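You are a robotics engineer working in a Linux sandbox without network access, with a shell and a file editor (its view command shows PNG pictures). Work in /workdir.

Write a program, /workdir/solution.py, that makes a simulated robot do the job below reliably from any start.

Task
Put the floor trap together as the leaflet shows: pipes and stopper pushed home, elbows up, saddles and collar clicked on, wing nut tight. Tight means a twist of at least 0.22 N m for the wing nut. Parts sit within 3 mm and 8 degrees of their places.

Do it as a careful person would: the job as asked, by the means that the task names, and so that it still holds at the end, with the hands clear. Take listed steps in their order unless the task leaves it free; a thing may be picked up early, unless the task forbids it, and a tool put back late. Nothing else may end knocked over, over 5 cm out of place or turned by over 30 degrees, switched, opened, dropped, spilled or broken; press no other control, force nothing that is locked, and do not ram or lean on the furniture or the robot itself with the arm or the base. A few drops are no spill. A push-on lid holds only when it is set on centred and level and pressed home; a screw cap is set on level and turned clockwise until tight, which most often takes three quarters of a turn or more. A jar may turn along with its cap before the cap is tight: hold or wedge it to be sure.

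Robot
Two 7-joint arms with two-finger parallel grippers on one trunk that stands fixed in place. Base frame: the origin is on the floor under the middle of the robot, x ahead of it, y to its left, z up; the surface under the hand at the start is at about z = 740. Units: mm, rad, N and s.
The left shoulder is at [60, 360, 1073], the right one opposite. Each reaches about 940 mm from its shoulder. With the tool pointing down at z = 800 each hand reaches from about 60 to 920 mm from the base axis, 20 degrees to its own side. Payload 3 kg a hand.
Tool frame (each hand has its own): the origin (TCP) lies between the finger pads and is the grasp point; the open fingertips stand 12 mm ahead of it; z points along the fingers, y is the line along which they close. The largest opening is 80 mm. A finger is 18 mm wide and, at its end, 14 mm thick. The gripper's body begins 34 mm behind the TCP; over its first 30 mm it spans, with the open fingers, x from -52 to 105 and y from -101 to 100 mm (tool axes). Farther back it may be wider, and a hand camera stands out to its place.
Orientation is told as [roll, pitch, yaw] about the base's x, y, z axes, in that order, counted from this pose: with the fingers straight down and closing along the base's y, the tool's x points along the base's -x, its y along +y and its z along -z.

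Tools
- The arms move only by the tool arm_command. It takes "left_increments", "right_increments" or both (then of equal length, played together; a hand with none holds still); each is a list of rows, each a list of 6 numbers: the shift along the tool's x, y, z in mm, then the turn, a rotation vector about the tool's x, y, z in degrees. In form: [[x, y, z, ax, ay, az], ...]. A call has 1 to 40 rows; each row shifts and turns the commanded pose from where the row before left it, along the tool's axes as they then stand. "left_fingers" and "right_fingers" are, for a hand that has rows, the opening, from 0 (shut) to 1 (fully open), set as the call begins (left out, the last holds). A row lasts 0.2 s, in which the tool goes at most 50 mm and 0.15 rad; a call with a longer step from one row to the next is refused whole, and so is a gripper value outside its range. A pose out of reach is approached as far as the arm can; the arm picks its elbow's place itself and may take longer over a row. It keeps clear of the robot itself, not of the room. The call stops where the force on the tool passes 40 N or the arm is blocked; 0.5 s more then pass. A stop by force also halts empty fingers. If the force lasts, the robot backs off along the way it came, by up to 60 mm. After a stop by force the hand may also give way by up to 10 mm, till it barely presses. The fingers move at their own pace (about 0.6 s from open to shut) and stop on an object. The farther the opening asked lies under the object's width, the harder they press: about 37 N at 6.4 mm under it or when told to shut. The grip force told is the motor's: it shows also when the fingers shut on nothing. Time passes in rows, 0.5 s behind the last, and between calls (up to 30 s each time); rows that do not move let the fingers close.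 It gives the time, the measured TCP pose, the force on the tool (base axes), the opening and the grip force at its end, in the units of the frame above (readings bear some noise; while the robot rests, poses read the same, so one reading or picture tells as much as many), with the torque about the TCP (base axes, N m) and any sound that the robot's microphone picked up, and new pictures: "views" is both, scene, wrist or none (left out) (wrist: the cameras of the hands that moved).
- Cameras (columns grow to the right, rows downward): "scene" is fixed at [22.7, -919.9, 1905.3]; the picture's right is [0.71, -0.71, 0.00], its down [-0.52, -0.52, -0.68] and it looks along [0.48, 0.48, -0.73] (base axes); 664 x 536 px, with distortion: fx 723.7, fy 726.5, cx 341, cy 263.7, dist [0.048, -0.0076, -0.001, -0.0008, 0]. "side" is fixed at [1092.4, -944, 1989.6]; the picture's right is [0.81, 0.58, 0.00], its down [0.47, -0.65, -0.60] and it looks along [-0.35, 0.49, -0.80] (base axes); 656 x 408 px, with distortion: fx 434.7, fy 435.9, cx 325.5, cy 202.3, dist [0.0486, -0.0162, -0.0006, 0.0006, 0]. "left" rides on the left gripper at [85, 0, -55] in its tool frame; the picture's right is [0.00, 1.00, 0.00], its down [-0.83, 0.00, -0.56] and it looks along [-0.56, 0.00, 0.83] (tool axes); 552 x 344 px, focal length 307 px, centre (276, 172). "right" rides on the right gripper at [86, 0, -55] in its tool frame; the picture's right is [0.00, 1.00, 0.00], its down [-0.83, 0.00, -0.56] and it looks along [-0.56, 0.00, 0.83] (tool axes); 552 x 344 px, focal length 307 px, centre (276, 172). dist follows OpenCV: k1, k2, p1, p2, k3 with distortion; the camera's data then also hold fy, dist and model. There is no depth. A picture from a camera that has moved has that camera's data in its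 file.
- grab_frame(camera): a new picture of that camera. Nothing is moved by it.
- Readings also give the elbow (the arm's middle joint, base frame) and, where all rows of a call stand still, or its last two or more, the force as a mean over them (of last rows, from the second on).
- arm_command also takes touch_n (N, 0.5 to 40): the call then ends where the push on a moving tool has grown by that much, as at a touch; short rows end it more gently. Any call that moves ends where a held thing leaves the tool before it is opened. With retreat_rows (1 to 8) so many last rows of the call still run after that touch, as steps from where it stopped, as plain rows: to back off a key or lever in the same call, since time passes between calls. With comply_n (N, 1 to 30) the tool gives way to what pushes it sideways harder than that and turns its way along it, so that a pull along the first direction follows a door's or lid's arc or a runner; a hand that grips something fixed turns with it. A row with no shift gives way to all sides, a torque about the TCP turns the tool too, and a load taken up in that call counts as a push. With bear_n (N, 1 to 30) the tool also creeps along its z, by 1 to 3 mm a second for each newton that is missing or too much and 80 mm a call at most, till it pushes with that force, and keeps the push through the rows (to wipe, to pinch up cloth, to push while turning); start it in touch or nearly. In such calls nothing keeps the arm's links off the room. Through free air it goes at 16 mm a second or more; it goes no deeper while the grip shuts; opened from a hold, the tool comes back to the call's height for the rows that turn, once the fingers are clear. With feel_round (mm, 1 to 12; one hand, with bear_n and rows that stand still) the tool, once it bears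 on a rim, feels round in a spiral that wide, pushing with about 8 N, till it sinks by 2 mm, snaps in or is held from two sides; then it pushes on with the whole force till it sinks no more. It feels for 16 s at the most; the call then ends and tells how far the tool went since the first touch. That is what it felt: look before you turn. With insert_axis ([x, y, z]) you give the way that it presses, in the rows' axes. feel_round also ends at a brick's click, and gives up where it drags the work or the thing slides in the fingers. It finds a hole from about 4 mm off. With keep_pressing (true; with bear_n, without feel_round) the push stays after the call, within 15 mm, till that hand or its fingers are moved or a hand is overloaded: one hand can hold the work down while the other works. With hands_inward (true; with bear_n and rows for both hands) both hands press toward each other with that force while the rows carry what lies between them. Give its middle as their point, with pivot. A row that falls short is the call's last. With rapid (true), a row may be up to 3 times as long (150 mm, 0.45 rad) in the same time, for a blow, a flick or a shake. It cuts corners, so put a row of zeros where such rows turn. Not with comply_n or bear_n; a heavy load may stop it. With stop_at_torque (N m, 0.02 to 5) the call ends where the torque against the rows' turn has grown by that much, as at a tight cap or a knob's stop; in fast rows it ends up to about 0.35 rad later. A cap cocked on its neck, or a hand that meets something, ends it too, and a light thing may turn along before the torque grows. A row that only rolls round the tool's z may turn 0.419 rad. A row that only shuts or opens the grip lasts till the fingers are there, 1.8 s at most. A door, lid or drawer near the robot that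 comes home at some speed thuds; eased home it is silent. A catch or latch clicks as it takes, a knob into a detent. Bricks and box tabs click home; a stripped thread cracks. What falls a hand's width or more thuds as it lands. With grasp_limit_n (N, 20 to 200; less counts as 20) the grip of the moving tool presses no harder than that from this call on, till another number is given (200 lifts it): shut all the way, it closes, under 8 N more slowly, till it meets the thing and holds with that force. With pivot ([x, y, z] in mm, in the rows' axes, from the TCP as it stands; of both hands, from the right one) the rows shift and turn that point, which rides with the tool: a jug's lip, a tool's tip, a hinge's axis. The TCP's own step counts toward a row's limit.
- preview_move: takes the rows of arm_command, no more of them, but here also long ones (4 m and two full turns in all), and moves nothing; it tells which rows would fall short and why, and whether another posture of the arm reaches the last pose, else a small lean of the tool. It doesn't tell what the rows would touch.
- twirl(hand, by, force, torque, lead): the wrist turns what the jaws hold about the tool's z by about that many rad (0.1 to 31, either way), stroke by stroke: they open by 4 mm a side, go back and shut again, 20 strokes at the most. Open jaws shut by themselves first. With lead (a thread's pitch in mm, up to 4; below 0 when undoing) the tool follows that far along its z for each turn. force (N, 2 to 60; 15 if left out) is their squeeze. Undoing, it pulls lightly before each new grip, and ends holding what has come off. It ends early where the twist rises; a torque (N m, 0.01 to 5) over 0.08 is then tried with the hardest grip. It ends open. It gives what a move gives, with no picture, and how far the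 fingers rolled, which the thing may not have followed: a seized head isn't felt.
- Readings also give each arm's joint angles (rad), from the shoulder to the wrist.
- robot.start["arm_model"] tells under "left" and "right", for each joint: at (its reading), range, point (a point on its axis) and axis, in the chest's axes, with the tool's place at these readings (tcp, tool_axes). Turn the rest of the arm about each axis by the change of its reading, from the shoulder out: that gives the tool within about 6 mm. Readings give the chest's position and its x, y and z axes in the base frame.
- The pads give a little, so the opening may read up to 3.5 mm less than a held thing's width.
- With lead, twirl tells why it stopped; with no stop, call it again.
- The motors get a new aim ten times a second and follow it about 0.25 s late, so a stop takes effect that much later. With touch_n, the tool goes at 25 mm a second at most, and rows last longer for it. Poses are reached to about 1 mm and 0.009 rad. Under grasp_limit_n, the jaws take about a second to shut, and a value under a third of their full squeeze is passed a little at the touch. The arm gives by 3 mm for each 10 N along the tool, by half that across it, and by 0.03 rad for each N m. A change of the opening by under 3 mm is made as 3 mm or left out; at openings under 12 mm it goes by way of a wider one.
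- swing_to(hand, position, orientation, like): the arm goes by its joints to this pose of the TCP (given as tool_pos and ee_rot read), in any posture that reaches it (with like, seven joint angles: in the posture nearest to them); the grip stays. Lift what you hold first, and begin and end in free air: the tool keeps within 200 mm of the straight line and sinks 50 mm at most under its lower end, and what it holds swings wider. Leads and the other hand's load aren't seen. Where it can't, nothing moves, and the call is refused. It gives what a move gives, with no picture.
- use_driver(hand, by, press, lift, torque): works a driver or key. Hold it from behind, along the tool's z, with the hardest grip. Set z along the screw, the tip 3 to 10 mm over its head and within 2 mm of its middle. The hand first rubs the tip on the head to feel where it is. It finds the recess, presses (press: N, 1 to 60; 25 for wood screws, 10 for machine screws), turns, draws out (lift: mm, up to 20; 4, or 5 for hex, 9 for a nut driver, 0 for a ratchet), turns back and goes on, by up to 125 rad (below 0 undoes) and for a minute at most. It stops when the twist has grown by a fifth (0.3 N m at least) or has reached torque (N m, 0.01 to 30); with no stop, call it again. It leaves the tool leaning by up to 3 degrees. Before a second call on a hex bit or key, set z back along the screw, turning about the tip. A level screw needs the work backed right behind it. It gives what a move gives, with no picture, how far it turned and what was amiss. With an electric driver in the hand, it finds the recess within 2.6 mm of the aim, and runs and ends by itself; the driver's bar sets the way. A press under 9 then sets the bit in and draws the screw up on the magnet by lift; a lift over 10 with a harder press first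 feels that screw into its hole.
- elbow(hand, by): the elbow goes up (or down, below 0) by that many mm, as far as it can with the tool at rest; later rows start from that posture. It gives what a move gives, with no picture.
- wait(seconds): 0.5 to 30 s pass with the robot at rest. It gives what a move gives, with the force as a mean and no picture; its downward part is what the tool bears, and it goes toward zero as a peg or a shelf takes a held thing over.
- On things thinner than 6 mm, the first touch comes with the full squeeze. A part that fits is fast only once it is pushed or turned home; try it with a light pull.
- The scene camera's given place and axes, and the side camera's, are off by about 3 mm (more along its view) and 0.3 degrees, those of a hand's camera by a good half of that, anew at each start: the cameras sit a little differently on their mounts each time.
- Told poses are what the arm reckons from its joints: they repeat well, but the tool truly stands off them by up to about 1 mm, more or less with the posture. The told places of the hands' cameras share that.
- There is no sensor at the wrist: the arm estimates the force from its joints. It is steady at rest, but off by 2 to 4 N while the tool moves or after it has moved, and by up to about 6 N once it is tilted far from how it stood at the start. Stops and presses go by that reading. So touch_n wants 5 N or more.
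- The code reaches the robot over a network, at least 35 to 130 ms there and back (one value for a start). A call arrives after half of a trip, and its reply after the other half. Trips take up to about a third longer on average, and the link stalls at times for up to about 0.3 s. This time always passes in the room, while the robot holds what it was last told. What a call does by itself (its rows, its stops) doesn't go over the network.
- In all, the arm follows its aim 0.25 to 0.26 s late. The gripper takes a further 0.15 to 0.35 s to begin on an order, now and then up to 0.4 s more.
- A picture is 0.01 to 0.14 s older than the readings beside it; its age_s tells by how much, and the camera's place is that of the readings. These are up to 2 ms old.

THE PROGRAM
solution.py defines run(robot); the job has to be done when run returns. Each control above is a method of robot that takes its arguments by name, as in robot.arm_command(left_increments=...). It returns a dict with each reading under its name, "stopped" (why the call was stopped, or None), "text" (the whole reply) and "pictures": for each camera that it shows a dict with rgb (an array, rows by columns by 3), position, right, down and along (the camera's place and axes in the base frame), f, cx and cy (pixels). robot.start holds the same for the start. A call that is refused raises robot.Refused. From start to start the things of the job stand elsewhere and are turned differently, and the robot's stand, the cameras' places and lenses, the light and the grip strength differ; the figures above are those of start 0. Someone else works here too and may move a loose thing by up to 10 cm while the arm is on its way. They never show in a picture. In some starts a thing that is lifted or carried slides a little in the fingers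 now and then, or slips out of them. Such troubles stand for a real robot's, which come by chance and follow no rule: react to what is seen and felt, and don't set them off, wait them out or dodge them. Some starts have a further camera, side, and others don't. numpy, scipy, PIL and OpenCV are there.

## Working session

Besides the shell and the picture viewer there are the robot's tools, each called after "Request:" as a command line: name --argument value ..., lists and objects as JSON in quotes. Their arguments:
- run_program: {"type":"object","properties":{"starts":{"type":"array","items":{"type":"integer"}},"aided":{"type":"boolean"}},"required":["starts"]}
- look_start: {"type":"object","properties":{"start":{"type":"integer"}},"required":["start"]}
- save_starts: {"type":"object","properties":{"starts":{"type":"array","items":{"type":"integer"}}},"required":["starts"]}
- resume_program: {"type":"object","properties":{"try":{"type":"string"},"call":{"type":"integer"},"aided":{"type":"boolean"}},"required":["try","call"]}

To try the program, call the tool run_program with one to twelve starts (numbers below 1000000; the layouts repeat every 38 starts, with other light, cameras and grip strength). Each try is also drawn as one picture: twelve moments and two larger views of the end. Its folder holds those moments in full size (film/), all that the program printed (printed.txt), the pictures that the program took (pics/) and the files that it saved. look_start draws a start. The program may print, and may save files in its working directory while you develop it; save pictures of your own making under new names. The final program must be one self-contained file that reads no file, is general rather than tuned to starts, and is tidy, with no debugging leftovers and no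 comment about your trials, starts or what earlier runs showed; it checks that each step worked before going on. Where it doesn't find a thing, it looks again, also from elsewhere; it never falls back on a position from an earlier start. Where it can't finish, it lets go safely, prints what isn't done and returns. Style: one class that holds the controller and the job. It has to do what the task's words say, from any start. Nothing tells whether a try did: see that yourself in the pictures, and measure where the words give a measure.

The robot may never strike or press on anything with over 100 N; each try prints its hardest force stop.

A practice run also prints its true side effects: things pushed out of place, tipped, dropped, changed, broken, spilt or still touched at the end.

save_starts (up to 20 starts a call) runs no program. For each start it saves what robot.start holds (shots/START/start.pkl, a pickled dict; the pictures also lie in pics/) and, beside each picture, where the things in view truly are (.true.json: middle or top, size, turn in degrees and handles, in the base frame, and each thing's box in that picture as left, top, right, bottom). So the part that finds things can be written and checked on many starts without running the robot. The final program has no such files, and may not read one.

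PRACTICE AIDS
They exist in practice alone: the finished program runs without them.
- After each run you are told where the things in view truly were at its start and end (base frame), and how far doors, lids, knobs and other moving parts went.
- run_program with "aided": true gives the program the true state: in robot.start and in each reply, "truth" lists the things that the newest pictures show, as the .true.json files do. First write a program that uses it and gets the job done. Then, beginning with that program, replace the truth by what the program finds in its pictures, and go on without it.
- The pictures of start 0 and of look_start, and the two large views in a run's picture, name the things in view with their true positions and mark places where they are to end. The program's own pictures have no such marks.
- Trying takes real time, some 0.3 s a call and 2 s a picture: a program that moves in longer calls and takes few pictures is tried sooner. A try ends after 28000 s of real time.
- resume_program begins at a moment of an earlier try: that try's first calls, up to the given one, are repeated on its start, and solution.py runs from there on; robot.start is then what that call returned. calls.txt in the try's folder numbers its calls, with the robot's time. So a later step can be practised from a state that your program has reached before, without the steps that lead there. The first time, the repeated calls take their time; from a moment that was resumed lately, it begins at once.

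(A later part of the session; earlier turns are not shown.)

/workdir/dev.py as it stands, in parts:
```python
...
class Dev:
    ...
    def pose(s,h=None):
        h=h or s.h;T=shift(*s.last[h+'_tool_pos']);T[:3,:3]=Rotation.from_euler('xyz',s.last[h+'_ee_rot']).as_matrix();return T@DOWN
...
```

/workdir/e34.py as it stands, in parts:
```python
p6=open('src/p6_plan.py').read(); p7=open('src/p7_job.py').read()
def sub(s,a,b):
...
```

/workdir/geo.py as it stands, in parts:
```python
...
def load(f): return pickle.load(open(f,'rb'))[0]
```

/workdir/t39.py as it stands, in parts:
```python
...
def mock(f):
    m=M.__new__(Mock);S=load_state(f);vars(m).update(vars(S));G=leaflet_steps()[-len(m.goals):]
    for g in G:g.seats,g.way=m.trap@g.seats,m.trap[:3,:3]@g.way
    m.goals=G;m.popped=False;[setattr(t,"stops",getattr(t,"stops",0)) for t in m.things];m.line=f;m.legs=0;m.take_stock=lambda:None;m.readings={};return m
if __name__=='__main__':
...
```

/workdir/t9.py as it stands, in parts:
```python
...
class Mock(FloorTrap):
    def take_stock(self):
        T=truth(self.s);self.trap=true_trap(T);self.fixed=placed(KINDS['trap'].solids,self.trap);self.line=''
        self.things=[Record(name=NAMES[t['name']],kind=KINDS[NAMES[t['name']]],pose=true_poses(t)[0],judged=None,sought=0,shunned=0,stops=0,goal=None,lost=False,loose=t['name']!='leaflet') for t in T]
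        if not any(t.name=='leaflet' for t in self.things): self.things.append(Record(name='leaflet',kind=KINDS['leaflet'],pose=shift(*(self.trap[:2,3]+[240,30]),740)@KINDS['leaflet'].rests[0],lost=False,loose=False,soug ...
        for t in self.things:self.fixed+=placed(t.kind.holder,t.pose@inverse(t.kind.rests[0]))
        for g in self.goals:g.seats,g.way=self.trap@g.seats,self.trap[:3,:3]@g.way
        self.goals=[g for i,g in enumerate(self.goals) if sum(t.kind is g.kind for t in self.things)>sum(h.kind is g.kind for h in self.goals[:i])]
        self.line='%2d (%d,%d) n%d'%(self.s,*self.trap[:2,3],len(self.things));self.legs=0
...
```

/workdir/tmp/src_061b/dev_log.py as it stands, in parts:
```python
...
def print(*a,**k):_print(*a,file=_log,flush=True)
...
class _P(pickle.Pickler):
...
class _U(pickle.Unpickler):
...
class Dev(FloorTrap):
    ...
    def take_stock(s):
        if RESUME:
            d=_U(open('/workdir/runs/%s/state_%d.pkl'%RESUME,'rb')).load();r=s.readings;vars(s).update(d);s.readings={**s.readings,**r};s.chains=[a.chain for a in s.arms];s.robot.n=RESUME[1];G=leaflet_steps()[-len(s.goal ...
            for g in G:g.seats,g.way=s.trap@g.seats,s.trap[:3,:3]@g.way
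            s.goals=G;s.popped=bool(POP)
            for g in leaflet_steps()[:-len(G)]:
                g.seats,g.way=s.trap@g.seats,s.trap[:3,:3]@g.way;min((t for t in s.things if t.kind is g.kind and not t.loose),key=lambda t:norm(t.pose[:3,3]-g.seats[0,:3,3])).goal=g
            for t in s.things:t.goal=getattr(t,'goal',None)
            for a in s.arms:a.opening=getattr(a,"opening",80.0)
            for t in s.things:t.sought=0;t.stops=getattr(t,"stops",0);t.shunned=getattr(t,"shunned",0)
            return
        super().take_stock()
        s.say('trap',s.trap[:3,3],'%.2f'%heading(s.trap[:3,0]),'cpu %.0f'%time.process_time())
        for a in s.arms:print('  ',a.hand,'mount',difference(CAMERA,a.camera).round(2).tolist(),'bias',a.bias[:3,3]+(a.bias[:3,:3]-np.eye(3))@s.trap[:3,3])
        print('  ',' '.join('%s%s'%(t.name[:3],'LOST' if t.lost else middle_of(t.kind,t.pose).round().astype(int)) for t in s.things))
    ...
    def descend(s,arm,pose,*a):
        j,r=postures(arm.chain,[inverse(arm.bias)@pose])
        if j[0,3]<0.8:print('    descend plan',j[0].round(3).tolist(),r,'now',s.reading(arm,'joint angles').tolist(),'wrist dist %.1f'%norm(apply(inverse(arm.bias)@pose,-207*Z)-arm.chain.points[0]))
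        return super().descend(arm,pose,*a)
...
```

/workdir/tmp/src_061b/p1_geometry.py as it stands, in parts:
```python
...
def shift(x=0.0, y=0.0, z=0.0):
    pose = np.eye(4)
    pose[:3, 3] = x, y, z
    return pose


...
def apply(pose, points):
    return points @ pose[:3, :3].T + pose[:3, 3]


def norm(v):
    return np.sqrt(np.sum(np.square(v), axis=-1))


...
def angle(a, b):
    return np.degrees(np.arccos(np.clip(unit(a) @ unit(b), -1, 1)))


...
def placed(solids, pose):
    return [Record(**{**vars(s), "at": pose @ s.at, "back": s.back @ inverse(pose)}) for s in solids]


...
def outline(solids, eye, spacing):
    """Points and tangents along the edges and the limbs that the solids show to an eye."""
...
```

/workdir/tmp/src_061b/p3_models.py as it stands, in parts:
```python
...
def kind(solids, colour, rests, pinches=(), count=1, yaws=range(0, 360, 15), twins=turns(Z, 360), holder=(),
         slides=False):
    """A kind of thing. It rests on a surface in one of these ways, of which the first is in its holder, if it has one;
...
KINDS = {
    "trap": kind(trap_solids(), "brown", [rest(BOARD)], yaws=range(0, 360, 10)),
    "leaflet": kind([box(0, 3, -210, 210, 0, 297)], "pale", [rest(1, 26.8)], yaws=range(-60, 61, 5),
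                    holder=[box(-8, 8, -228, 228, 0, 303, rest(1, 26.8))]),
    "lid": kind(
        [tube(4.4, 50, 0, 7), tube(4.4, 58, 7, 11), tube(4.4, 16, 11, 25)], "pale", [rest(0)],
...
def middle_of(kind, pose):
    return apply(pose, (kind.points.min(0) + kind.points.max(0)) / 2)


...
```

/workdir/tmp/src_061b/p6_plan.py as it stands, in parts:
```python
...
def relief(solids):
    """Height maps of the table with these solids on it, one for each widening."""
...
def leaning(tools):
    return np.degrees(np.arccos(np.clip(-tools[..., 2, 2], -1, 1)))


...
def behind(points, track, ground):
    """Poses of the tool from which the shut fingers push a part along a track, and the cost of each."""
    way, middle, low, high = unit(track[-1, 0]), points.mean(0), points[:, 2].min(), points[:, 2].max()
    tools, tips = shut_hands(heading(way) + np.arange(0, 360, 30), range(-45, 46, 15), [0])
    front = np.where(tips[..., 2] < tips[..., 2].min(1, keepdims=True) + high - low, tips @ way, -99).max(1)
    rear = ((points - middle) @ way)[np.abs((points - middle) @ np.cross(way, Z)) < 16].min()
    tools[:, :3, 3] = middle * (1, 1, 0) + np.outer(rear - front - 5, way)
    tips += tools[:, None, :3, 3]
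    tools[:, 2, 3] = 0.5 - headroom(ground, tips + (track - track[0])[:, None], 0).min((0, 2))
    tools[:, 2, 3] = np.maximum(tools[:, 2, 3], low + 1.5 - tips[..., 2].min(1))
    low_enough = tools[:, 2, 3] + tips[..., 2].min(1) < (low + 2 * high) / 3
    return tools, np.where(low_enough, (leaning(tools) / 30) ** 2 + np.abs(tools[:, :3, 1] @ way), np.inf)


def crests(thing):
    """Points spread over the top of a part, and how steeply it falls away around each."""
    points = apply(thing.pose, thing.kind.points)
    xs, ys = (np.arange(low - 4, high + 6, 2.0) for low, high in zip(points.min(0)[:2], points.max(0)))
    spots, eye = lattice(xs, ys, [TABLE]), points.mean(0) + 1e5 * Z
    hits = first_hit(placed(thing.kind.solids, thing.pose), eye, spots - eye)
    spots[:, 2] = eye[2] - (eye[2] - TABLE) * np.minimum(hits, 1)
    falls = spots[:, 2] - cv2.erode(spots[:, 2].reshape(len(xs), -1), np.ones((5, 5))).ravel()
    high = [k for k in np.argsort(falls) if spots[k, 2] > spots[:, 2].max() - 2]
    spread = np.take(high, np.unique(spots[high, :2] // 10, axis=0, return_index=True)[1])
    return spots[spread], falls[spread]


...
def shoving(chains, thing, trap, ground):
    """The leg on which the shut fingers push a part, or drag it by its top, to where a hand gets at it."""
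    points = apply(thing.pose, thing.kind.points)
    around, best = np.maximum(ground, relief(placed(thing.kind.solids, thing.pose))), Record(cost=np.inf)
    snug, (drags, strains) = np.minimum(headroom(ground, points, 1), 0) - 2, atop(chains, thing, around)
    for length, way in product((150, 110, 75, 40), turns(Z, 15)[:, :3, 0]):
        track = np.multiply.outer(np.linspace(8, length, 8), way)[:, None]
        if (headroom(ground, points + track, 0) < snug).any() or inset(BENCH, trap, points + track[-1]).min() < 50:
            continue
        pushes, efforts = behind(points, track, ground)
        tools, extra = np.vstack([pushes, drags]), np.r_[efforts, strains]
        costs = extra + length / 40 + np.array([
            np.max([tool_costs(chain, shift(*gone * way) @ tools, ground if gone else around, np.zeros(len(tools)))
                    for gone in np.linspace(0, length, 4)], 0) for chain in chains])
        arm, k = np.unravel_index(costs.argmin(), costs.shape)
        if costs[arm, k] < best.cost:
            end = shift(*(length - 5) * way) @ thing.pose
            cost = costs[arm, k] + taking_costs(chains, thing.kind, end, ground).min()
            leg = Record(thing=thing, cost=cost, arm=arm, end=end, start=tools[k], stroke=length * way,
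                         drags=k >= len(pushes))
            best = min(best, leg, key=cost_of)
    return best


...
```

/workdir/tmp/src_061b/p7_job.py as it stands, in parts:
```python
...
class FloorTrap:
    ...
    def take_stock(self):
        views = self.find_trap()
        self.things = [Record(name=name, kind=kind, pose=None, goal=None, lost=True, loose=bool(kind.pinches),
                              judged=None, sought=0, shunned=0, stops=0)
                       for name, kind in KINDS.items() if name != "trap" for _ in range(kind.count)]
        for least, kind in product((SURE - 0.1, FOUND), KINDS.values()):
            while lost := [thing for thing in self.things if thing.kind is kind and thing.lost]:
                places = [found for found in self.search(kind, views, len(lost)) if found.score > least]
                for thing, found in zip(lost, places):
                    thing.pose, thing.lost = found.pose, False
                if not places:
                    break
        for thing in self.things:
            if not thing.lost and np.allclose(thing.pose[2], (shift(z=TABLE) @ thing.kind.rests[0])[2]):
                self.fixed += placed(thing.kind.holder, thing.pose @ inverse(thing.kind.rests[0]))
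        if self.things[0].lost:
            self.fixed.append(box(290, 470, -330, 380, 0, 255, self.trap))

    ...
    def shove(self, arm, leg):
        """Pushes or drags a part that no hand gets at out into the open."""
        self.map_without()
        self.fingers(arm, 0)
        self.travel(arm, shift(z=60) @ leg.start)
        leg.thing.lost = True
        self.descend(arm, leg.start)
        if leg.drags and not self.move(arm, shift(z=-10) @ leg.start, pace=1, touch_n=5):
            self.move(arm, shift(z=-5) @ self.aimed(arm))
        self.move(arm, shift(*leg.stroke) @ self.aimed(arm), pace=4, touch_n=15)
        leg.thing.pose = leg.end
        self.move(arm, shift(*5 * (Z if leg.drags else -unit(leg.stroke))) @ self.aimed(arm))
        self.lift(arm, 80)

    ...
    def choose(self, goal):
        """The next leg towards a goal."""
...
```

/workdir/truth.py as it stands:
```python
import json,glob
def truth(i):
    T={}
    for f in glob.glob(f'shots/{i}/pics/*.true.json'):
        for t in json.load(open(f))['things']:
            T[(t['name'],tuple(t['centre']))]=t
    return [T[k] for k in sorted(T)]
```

View /workdir/tmp/a.png

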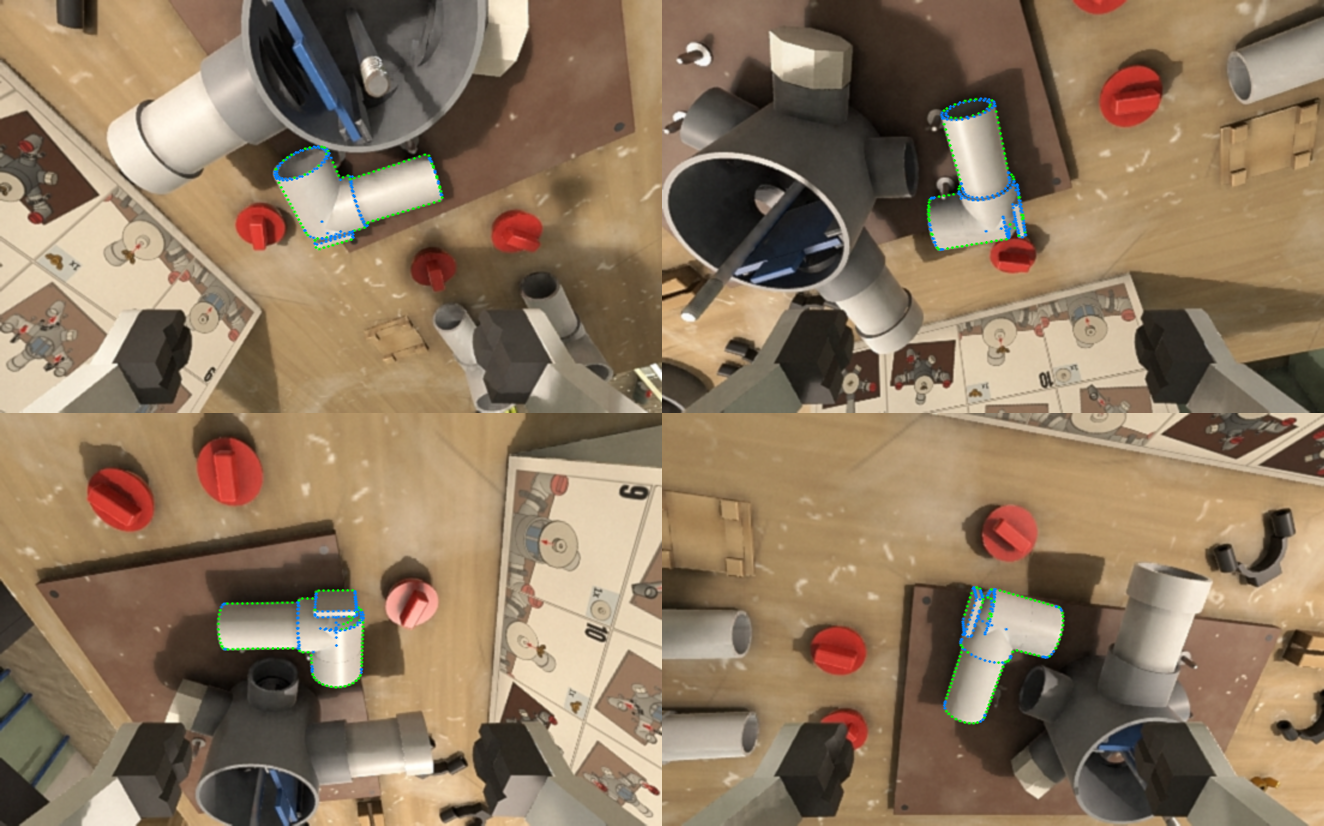

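```bash
cd /workdir && python3 - <<'E'
p='src/p6_plan.py';s=open(p).read()
def rep(a,b):
    global s
    assert s.count(a)==1,a
    s=s.replace(a,b)
rep('''    """Poses of the tool from which the shut fingers push a part along a track, and the cost of each."""
''','''    """Poses of the tool from which the shut fingers push a part along a track, and the cost of each: the more they
    glance off the part, the higher."""
''')
rep('''    rear = ((points - middle) @ way)[np.abs((points - middle) @ np.cross(way, Z)) < 16].min()
''','''    along, beside = (points - middle) @ way, np.abs((points - middle) @ np.cross(way, Z))
    rear, touch = (along[beside < half].min(initial=0) for half in (16, 6))
''')
rep('''    return tools, np.where(low_enough, (leaning(tools) / 30) ** 2 + np.abs(tools[:, :3, 1] @ way), np.inf)
''','''    costs = (leaning(tools) / 30) ** 2 + np.abs(tools[:, :3, 1] @ way) + (touch - rear) / 2
    return tools, np.where(low_enough, costs, np.inf)
''')
rep('''    points = apply(thing.pose, thing.kind.points)
    around, best = np.maximum(ground, relief(placed(thing.kind.solids, thing.pose))), Record(cost=np.inf)
    snug, (drags''','''    solids, middle = placed(thing.kind.solids, thing.pose), middle_of(thing.kind, thing.pose)
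    points = np.vstack([apply(thing.pose, thing.kind.points), outline(solids, middle + 1e5 * Z, 6)[0]])
    around, best = np.maximum(ground, relief(solids)), Record(cost=np.inf)
    snug, (drags''')
rep('''        costs = extra + length / 40 + np.array([
''','''        futile = sum(norm(place - middle) < 12 and angle(stroke, way) < 35 for place, stroke in thing.shoves)
        costs = extra + length / 40 + 8 * futile + np.array([
''')
open(p,'w').write(s)
p='src/p7_job.py';s=open(p).read()
rep('''        leg.thing.lost = True
        self.descend(arm, leg.start)
''','''        leg.thing.lost = True
        leg.thing.shoves.append((middle_of(leg.thing.kind, leg.thing.pose), leg.stroke))
        self.descend(arm, leg.start)
''')
rep("judged=None, sought=0, shunned=0, stops=0)","judged=None, sought=0, shunned=0, stops=0, shoves=[])")
open(p,'w').write(s)
E
sed -i 's/setattr(t,"stops",getattr(t,"stops",0)) for t/(setattr(t,"stops",getattr(t,"stops",0)),setattr(t,"shoves",[])) for t/' t39.py
sed -i 's/shunned=0,stops=0,goal=None/shunned=0,stops=0,shoves=[],goal=None/' t9.py
sed -i 's/for t in s.things:t.sought=0;/for t in s.things:t.sought=0;t.shoves=getattr(t,"shoves",[]);/' src/dev_log.py
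cat > t71.py <<'E'
from t39 import *
m=mock('046_start129/state_177.pkl');k=KINDS['branch'];th=min((t for t in m.things if t.name=='branch'),key=lambda t:t.pose[0,3])
for P in pickle.load(open('tmp/p167.pkl','rb'))[::2]:
    th.pose=P;th.shoves=[]
    for _ in range(3):
        t0=time.time();l=m.choose(m.goals[0]);print(l.thing.name,middle_of(l.thing.kind,l.thing.pose),'%.1f'%l.cost,l.stroke,getattr(l,'drags',None),getattr(l,'start',np.eye(4))[:3,3],'lean %.0f'%leaning(l.start),'t%.0f'%(time.time()-t0))
        th.shoves.append((middle_of(k,P),l.stroke))
E
export OMP_NUM_THREADS=1; python3 t71.py; STOP=baffle ./build.sh
```

```text
branch [693.73  69.39 782.51] 8.9 [20.   34.64  0.  ] True [645.41  73.97 830.75] lean 0 t9
branch [693.73  69.39 782.51] 16.9 [20.   34.64  0.  ] True [645.41  73.97 830.75] lean 0 t8
branch [693.73  69.39 782.51] 24.9 [20.   34.64  0.  ] True [645.41  73.97 830.75] lean 0 t8
branch [697.56  86.71 773.95] 6.6 [-72.44  19.41   0.  ] False [789.97  74.94 786.1 ] lean 0 t15
branch [697.56  86.71 773.95] 7.6 [28.28 28.28  0.  ] True [734.79  93.3  813.37] lean 0 t15
branch [697.56  86.71 773.95] 14.6 [-72.44  19.41   0.  ] False [789.97  74.94 786.1 ] lean 0 t14
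```

Request:
resume_program --try "061_start167" --call 1

```text
start 167: the program ran to its end; ended at 201 s after 98 calls; force stops 0; side effects: none; picture: runs/062_start167/film.png
truly, at the start (base frame, mm): test bung middle [682.0, 226.0, 756.0], turned -101.0 degrees; test bung middle [594.0, 220.0, 756.0], turned -50.0 degrees; test bung middle [807.0, 89.0, 756.0], turned -120.0 degrees; siphon baffle middle [732.0, -305.0, 787.0], turned -90.0 degrees; sealing lid middle [645.0, -541.0, 752.0], turned 171.0 degrees; inlet branch middle [515.0, 304.0, 777.0], turned -177.0 degrees; pipe saddle middle [632.0, -336.0, 748.0], turned -129.0 degrees; inlet branch middle [587.0, 361.0, 777.0], turned -176.0 degrees; pipe saddle middle [877.0, -314.0, 748.0], turned 39.0 degrees; inlet branch middle [689.0, 362.0, 777.0], turned -176.0 degrees; pipe saddle middle [821.0, -164.0, 748.0], turned -139.0 degrees; blanking stopper middle [823.0, 226.0, 763.0], turned -174.0 degrees; outlet pipe middle [768.0, 345.0, 772.0], turned -180.0 degrees; riser collar middle [885.0, -477.0, 759.0], turned 177.0 degrees; wing nut middle [529.0, -305.0, 750.0], turned -41.0 degrees
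truly, at the end (base frame, mm): test bung middle [682.0, 226.0, 756.0], turned -101.0 degrees; test bung middle [594.0, 220.0, 756.0], turned -50.0 degrees; test bung middle [807.0, 89.0, 756.0], turned -120.0 degrees; siphon baffle middle [732.0, -305.0, 787.0], turned -90.0 degrees; sealing lid middle [645.0, -541.0, 752.0], turned 171.0 degrees; inlet branch middle [515.0, 304.0, 777.0], turned -177.0 degrees; pipe saddle middle [632.0, -336.0, 748.0], turned -129.0 degrees; inlet branch middle [587.0, 361.0, 777.0], turned -176.0 degrees; pipe saddle middle [877.0, -314.0, 748.0], turned 39.0 degrees; inlet branch middle [689.0, 362.0, 777.0], turned -176.0 degrees; pipe saddle middle [821.0, -164.0, 748.0], turned -139.0 degrees; blanking stopper middle [823.0, 226.0, 763.0], turned -174.0 degrees; outlet pipe middle [768.0, 345.0, 772.0], turned -180.0 degrees; riser collar middle [885.0, -477.0, 759.0], turned 177.0 degrees; wing nut middle [529.0, -305.0, 750.0], turned -41.0 degrees
```

```bash
cd /workdir && ls runs/062_start167/state_* && cat > t72.py <<'E'
from lab import *
from lab import _U,_P
d=_U(open(glob.glob('runs/062_start167/state_*')[0],'rb')).load()
for g in d['goals'][:3]:
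    t=next(t for t in d['things'] if t.kind is g.kind);t.pose=shift(z=-g.drop)@g.seats[int(np.argmin(g.costs))];t.loose=False;t.goal=g
d['goals']=d['goals'][3:]
th=min((t for t in d['things'] if t.name=='branch'),key=lambda t:t.pose[0,3]);th.pose=pickle.load(open('tmp/p167.pkl','rb'))[0];th.lost=True;d['last']=th
for a in d['arms']:a.parked=a.hand=='right'
_P(open('runs/062_start167/state_282.pkl','wb')).dump(d)
E
python3 t72.py && sed -i 's/            for a in s.arms:a.opening=getattr(a,"opening",80.0)/            for a in s.arms:a.opening=getattr(a,"opening",80.0);a.aim=a.aim if norm(a.aim[:3,3]-s.told(a)[:3,3])<5 else s.told(a)/' src/dev_log.py && STOP=saddle ./build.sh 062_start167 282
```

```text
runs/062_start167/state_98.pkl
```

Request:
resume_program --try "061_start167" --call 282

```text
start 167: the program ran to its end; ended at 1005 s after 199 calls; force stops 0; side effects: none; picture: runs/063_start167/film.png
truly, at the start (base frame, mm): test bung middle [682.0, 226.0, 756.0], turned -101.0 degrees; test bung middle [594.0, 220.0, 756.0], turned -50.0 degrees; test bung middle [807.0, 89.0, 756.0], turned -120.0 degrees; siphon baffle middle [732.0, -305.0, 787.0], turned -90.0 degrees; sealing lid middle [645.0, -541.0, 752.0], turned 171.0 degrees; inlet branch middle [515.0, 304.0, 777.0], turned -177.0 degrees; pipe saddle middle [632.0, -336.0, 748.0], turned -129.0 degrees; inlet branch middle [587.0, 361.0, 777.0], turned -176.0 degrees; pipe saddle middle [877.0, -314.0, 748.0], turned 39.0 degrees; inlet branch middle [689.0, 362.0, 777.0], turned -176.0 degrees; pipe saddle middle [821.0, -164.0, 748.0], turned -139.0 degrees; blanking stopper middle [823.0, 226.0, 763.0], turned -174.0 degrees; outlet pipe middle [768.0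, 345.0, 772.0], turned -180.0 degrees; riser collar middle [885.0, -477.0, 759.0], turned 177.0 degrees; wing nut middle [529.0, -305.0, 750.0], turned -41.0 degrees
truly, at the end (base frame, mm): test bung middle [682.0, 226.0, 756.0], turned -101.0 degrees; test bung middle [594.0, 220.0, 756.0], turned -50.0 degrees; test bung middle [807.0, 89.0, 756.0], turned -120.0 degrees; siphon baffle middle [669.0, -30.0, 830.0], turned 90.0 degrees; sealing lid middle [645.0, -541.0, 752.0], turned 171.0 degrees; inlet branch middle [682.0, -144.0, 791.0], turned 18.0 degrees; pipe saddle middle [632.0, -336.0, 748.0], turned -129.0 degrees; inlet branch middle [548.0, -100.0, 791.0], turned -54.0 degrees; pipe saddle middle [877.0, -314.0, 748.0], turned 39.0 degrees; inlet branch middle [682.0, 84.0, 791.0], turned 162.0 degrees; pipe saddle middle [821.0, -164.0, 748.0], turned -139.0 degrees; blanking stopper middle [580.0, 17.0, 777.0], turned -126.0 degrees; outlet pipe middle [754.0, -30.0, 814.0], turned 90.0 degrees; riser collar middle [885.0, -477.0, 759.0], turned 177.0 degrees; wing nut middle [529.0, -305.0, 750.0], turned -41.0 degrees
```

```bash
cd /workdir && cut -c1-200 runs/063_start167/log.txt | head -90
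```

```text
   grab keys ['stopped', 'text', 'taken', 'pictures']
#298 t634 search branch 4 1.03[697  83 775][0. 1. 0.]
#298 t634 seek branch [697.  83. 775.] tilt 89
#298 t634 SHOVE True branch left cost 7.7 lean 0 [734.   93.6 814.7] [28.3 28.3  0. ]
   #299 shove l [793.3  87.1 985. ] F[ 2  1 -2] T0.17 w0.0  
   #300 shove l [733.6  93.2 881.5] F[ 2  1 -1] T0.08 w0.0  
   #301 shove l [734.   94.6 881. ] F[ 0  1 -1] T-0.03 w0.0  
   #302 shove l [734.7  94.3 875.3] F[1 3 0] T0.08 w0.0  
   #303 shove l [734.7  94.5 814.6] F[0 0 0] T0.00 w0.0  
   #304 shove l [734.9  94.1 810.9] F[1 0 0] T-0.07 w0.0 row 8 (left): F changed by as much as was asked; the commanded pose now lies on the row's line, as far along a 
   #305 shove l [735.2  94.1 810.8] F[0 2 8] T-0.09 w0.0  
   #306 shove l [763.1 120.7 810.7] F[1 0 6] T0.04 w0.0  
   #307 shove l [762.2 122.5 811.2] F[ 1  1 -1] T0.00 w0.0  
   #308 shove l [762.4 122.7 890.9] F[ 0  1 -2] T-0.01 w0.0  
#324 t709 search branch 4 1.05[721 107 778][-0.   1.   0.2]
#324 t709 seek branch [721. 107. 778.] tilt 78
#324 t709 TAKE branch l [721. 107. 778.] cost 11.0 w47 lean 8>58 sw [0. 0. 0.] [838. 223. 769.]
   seen [0.1 0.1 0.1] q0.59 w 46.5
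   held [-1.   0.1  1.7  0.2 -0.  -0.2] q 0.54/303 0.55/306
   #340 arm_command l [835.6 219.  812.7] F[1 0 1] T-0.03 w46.5 row 12 (left): F changed by as much as was asked; the commanded pose now lies on the row's line, as far along  
#359 t796 search branch 4 0.96[797 228 777][0.1 0.  1. ]
#359 t796 seek branch [797. 228. 777.] tilt 0
#359 t796 TAKE branch l [797. 228. 777.] cost 8.6 w47 lean 4>3 sw [0. 0. 0.] [718. 120. 777.]
   seen [-0.2  0.3  0.2] q0.52 w 47.2
   held [-1.3  0.2  2.9 -0.1  2.3 -0.2] q 0.61/150 0.70/146
   #374 arm_command l [715.  120.  802.1] F[ 0  1 -1] T-0.03 w47.2 row 12 (left): F changed by as much as was asked; the commanded pose now lies on the row's line, as far along  
#377 t851 TAKE branch r [680. 120. 788.] cost 3.0 w47 lean 13>10 sw [0. 0. 0.] home
   seen [-1.3 -1.9 -1.1] q0.69 w 47.2
   held [-0.8 -0.2  0.9  0.1 -0.  -0.2] q 0.64/152 0.69/156
   seat [ 0.5 -0.3 -0.1] q0.86/170
   held [ 0.   0.  -0.   0.1  0.  -0.2] q 0.66/152 0.71/156
   seat [ 0.  -0.4 -0.1] q0.84/120
   #398 enter r [ 694.  -181.3  813.4] F[ 1  0 -2] T-0.18 w47.2  
   ahead 2.3 True
   #410 arm_command r [ 692.8 -176.8  812.5] F[  6 -16   0] T0.05 w47.2  heard: snap
   push True calls 12 F [  6.3 -16.3  -0.3] ahead -2.3
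#413 t908 TAKE branch l [688. 361. 776.] cost 1.9 w47 lean 3>0 sw [0. 0. 0.] home
   seen [-0.  -0.9  0.1] q0.65 w 47.2
   held [-0.3  0.1  0.1  0.1 -0.   0. ] q 0.74/110 0.76/112
   seat [-0.5  0.1 -0.6] q0.58/186
   held [ 0.  -0.   0.1 -0.  -0.   0.1] q 0.80/111 0.81/114
   seat [-0.7  0.  -0.1] q0.60/121
   #433 enter l [693.9 122.5 800.6] F[2 2 0] T0.21 w47.2  
   ahead 2.9 True
   #444 arm_command l [693.1 118.  799.7] F[ 5 18  1] T-0.18 w47.2  heard: snap
   push True calls 11 F [ 5.  17.9  0.9] ahead -1.6
#447 t956 TAKE branch l [587. 361. 776.] cost 1.1 w47 lean 3>0 sw [0. 0. 0.] home
   seen [ 0.1 -0.8  0.2] q0.66 w 47.2
   held [ 0.1  0.1  0.1 -0.3  0.  -0.3] q 0.69/112 0.75/112
   seat [-0.1 -0.4 -0.1] q0.51/214
   held [ 0.2 -0.1 -0.2 -0.2  0.   0. ] q 0.74/116 0.80/110
   seat [-0.3 -0.5 -0. ] q0.51/199
   #465 enter l [ 516.6 -122.9  799.9] F[ 0  1 -1] T0.06 w47.2  
   ahead 2.4 True
   #478 arm_command l [ 520.3 -120.4  799.6] F[-18 -10  -2] T0.37 w47.2  heard: snap
   push True calls 13 F [-17.9  -9.7  -1.5] ahead -2.0
#481 t1005 end pics 30 cpu 88
```

```bash
cd /workdir && cat src/p[1-7]*.py > solution.py && grep -c "DEV" solution.py; diff tmp/sol_061.py solution.py; awk 'length>120' solution.py | wc -l
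```

```text
0
1057c1057,1058
<     """Poses of the tool from which the shut fingers push a part along a track, and the cost of each."""
---
>     """Poses of the tool from which the shut fingers push a part along a track, and the cost of each: the more they
>     glance off the part, the higher."""
1061c1062,1063
<     rear = ((points - middle) @ way)[np.abs((points - middle) @ np.cross(way, Z)) < 16].min()
---
>     along, beside = (points - middle) @ way, np.abs((points - middle) @ np.cross(way, Z))
>     rear, touch = (along[beside < half].min(initial=0) for half in (16, 6))
1067c1069,1070
<     return tools, np.where(low_enough, (leaning(tools) / 30) ** 2 + np.abs(tools[:, :3, 1] @ way), np.inf)
---
>     costs = (leaning(tools) / 30) ** 2 + np.abs(tools[:, :3, 1] @ way) + (touch - rear) / 2
>     return tools, np.where(low_enough, costs, np.inf)
1097,1098c1100,1102
<     points = apply(thing.pose, thing.kind.points)
<     around, best = np.maximum(ground, relief(placed(thing.kind.solids, thing.pose))), Record(cost=np.inf)
---
>     solids, middle = placed(thing.kind.solids, thing.pose), middle_of(thing.kind, thing.pose)
>     points = np.vstack([apply(thing.pose, thing.kind.points), outline(solids, middle + 1e5 * Z, 6)[0]])
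>     around, best = np.maximum(ground, relief(solids)), Record(cost=np.inf)
1106c1110,1111
<         costs = extra + length / 40 + np.array([
---
>         futile = sum(norm(place - middle) < 12 and angle(stroke, way) < 35 for place, stroke in thing.shoves)
>         costs = extra + length / 40 + 8 * futile + np.array([
1394c1399
<                               judged=None, sought=0, shunned=0, stops=0)
---
>                               judged=None, sought=0, shunned=0, stops=0, shoves=[])
1547a1553
>         leg.thing.shoves.append((middle_of(leg.thing.kind, leg.thing.pose), leg.stroke))
0
```

```bash
cd /workdir && ls -t tmp/*.txt | head -8; for f in $(ls -t tmp/*.txt | head -12); do if grep -q " legs " $f; then echo $f $(grep -c " legs " $f) $(grep -E "SHOVE|DRAG" $f | cut -c1-3 | tr '\n' ' '); fi; done; grep -l "SHOVE" runs/0[345]*/log.txt | tr '\n' ' '
```

```text
tmp/a.txt
tmp/b.txt
tmp/n1.txt
tmp/n2.txt
tmp/m2.txt
tmp/m1.txt
tmp/m0.txt
tmp/a2.txt
tmp/m2.txt 38 30
tmp/m1.txt 19 30
tmp/m0.txt 19
tmp/m.txt 38 30
tmp/h1.txt 12 30
tmp/h0.txt 12 30
runs/045_start119/log.txt runs/049_start132/log.txt runs/053_start143/log.txt runs/055_start143/log.txt 
```

```bash
cd /workdir && export OMP_NUM_THREADS=1; grep -E "^30" tmp/m2.txt | cut -c1-500; (timeout 560 python3 t9.py 30 > tmp/a.txt 2>&1; timeout 400 python3 t42.py saddle 8 "[0]" v >> tmp/a.txt 2>&1) & timeout 560 python3 t42.py branch 8 "[0,1]" v > tmp/b.txt 2>&1; wait; cut -c1-500 tmp/a.txt tmp/b.txt
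```

```text
30 (695,-30) n16 DRAGr9/29[-20 -35   0] baf:r1(7>10)h3.8 out:l10(1>2)h0.5 out:r3(19>26)h2.2 sto:l8(19>19)h0.6 sto:l3(19>19)h1.8 bra:l6(3>3)h3.6 bra:r1(3>0)h0.7 bra:l2(3>0)h0.6 bra:l1(3>0)h7.7 sad:r22(20>20)h0.4 sad:r14(26>64)h0.0 sad:r1(10>10)h1.1 sad:r21(3>3)h0.2 sad:r18(26>64)h5.2 sad:l1(10>10)h1.3 sad:r12(21>69)h1.2 sad:r1(10>10)h0.9 bun:l4(30>30)h5.1 bun:l2(20>19)h0.5 bun:l1(0>0)h6.7 col:r3(20>20)h4.4 lid:r1(0>0)h5.9 nut:r7(0>0)h2.9 nut:r0(0>0)h4.4 HAZ 61.8 61.8 10.4 8488 legs 24 t27 
30 (695,-30) n16 DRAGr9/29[-20 -35   0] baf:r1(7>10)h3.8 out:l10(1>2)h0.5 out:r3(19>26)h2.2 sto:l8(19>19)h0.6 sto:l3(19>19)h1.8 bra:l6(3>3)h3.6 bra:r1(3>0)h0.7 bra:l2(3>0)h0.6 bra:l1(3>0)h7.7 sad:r22(20>20)h0.4 sad:r14(26>64)h0.0 sad:r1(10>10)h1.1 sad:r21(3>3)h0.2 sad:r18(26>64)h5.2 sad:l1(10>10)h1.3 sad:r12(21>69)h1.2 sad:r1(10>10)h0.9 bun:l4(30>30)h5.1 bun:l2(20>19)h0.5 bun:l1(0>0)h6.7 col:r3(20>20)h4.4 lid:r1(0>0)h5.9 nut:r7(0>0)h2.9 nut:r0(0>0)h4.4 HAZ 61.8 61.8 10.4 8488 legs 24 t30 
    0 start122/state_320.pkl @[ -97 -109] sad:r20(3>4) sad:r14(26>64) sad:r1(10>10)h1.1
    1 start117/state_385.pkl @[-116 -385] sad:r18(11>80) sad:r1(10>10)h1.8
    2 start121/state_644.pkl @[-93 116] sad:r17(21>69) sad:r1(10>10)h0.9
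    3 start121/state_592.pkl @[-90 119] sad:l21(8>9) sad:l16(26>64) sad:l1(10>10)h0.9
    4 start120/state_727.pkl @[-52 297] sad:l21(3>3) sad:l18(26>64) sad:l1(10>10)h0.7
    5 start120/state_398.pkl @[-130 -307] sad:r21(1>0) sad:r18(26>64) sad:r1(10>10)h1.8
    6 start116/state_495.pkl @[ -84 -280] sad:r16(16>75) sad:r1(10>10)h0.9
    7 start123/state_596.pkl @[ -80 -250] sad:r16(21>69) sad:l1(10>10)h9.0
saddle [ 1.   -0.   -0.03] 8/8 t20
    0 start122/state_217.pkl @[-25 259] bra:l7(13>13) bra:r1(3>0)h0.6
    1 start117/state_292.pkl @[-56 388] bra:l10(39>36)[t0] bra:l1(3>0)h6.5
    2 start122/state_217.pkl @[  36 -167] bra:r11(9>9) bra:l7(13>13) bra:r1(3>0)h0.6
    3 start121/state_491.pkl @[-132  442] bra:l10(39>36)[t0] bra:l1(3>0)h4.0
    4 start120/state_327.pkl @[-99 391] bra:l11(19>56)[t0] bra:l1(3>0)h4.7
    5 start120/state_253.pkl @[-100 -151] bra:l33(9>80) bra:r1(3>0)h11.9
    6 start117/state_258.pkl @[143 264] bra:l1(3>0)h0.5
    7 start123/state_388.pkl @[-40 366] bra:l1(3>0)h1.1
branch [0. 1. 0.] 8/8 t28
    0 start122/state_217.pkl @[-112  315] bra:l7(13>13) bra:r1(3>0)h0.6
    1 start117/state_292.pkl @[-135   87] SHOVEr7/14[38 65  0] bra:r18(10>80) bra:r1(3>0)h3.7
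    2 start122/state_217.pkl @[-93 111] bra:r15(50>40) bra:r1(3>0)h0.8
    3 start121/state_491.pkl @[-44 123] bra:l11(0>0) bra:r18(30>60) bra:l1(3>0)h4.0
    4 start120/state_327.pkl @[-126  390] bra:l10(40>36)[t0] bra:l1(3>0)h4.5
    5 start120/state_253.pkl @[-102 -124] bra:r17(50>40) bra:r1(3>0)h0.5
    6 start117/state_258.pkl @[145 237] bra:l1(3>0)h0.5
    7 start123/state_388.pkl @[-42 393] bra:l1(3>0)h1.1
branch [ 0. -1. -0.] 8/8 t42
```

```bash
cd /workdir && cat src/p[1-7]*.py | cmp - solution.py && cp solution.py tmp/sol_064.py && echo clean
```

```text
clean
```

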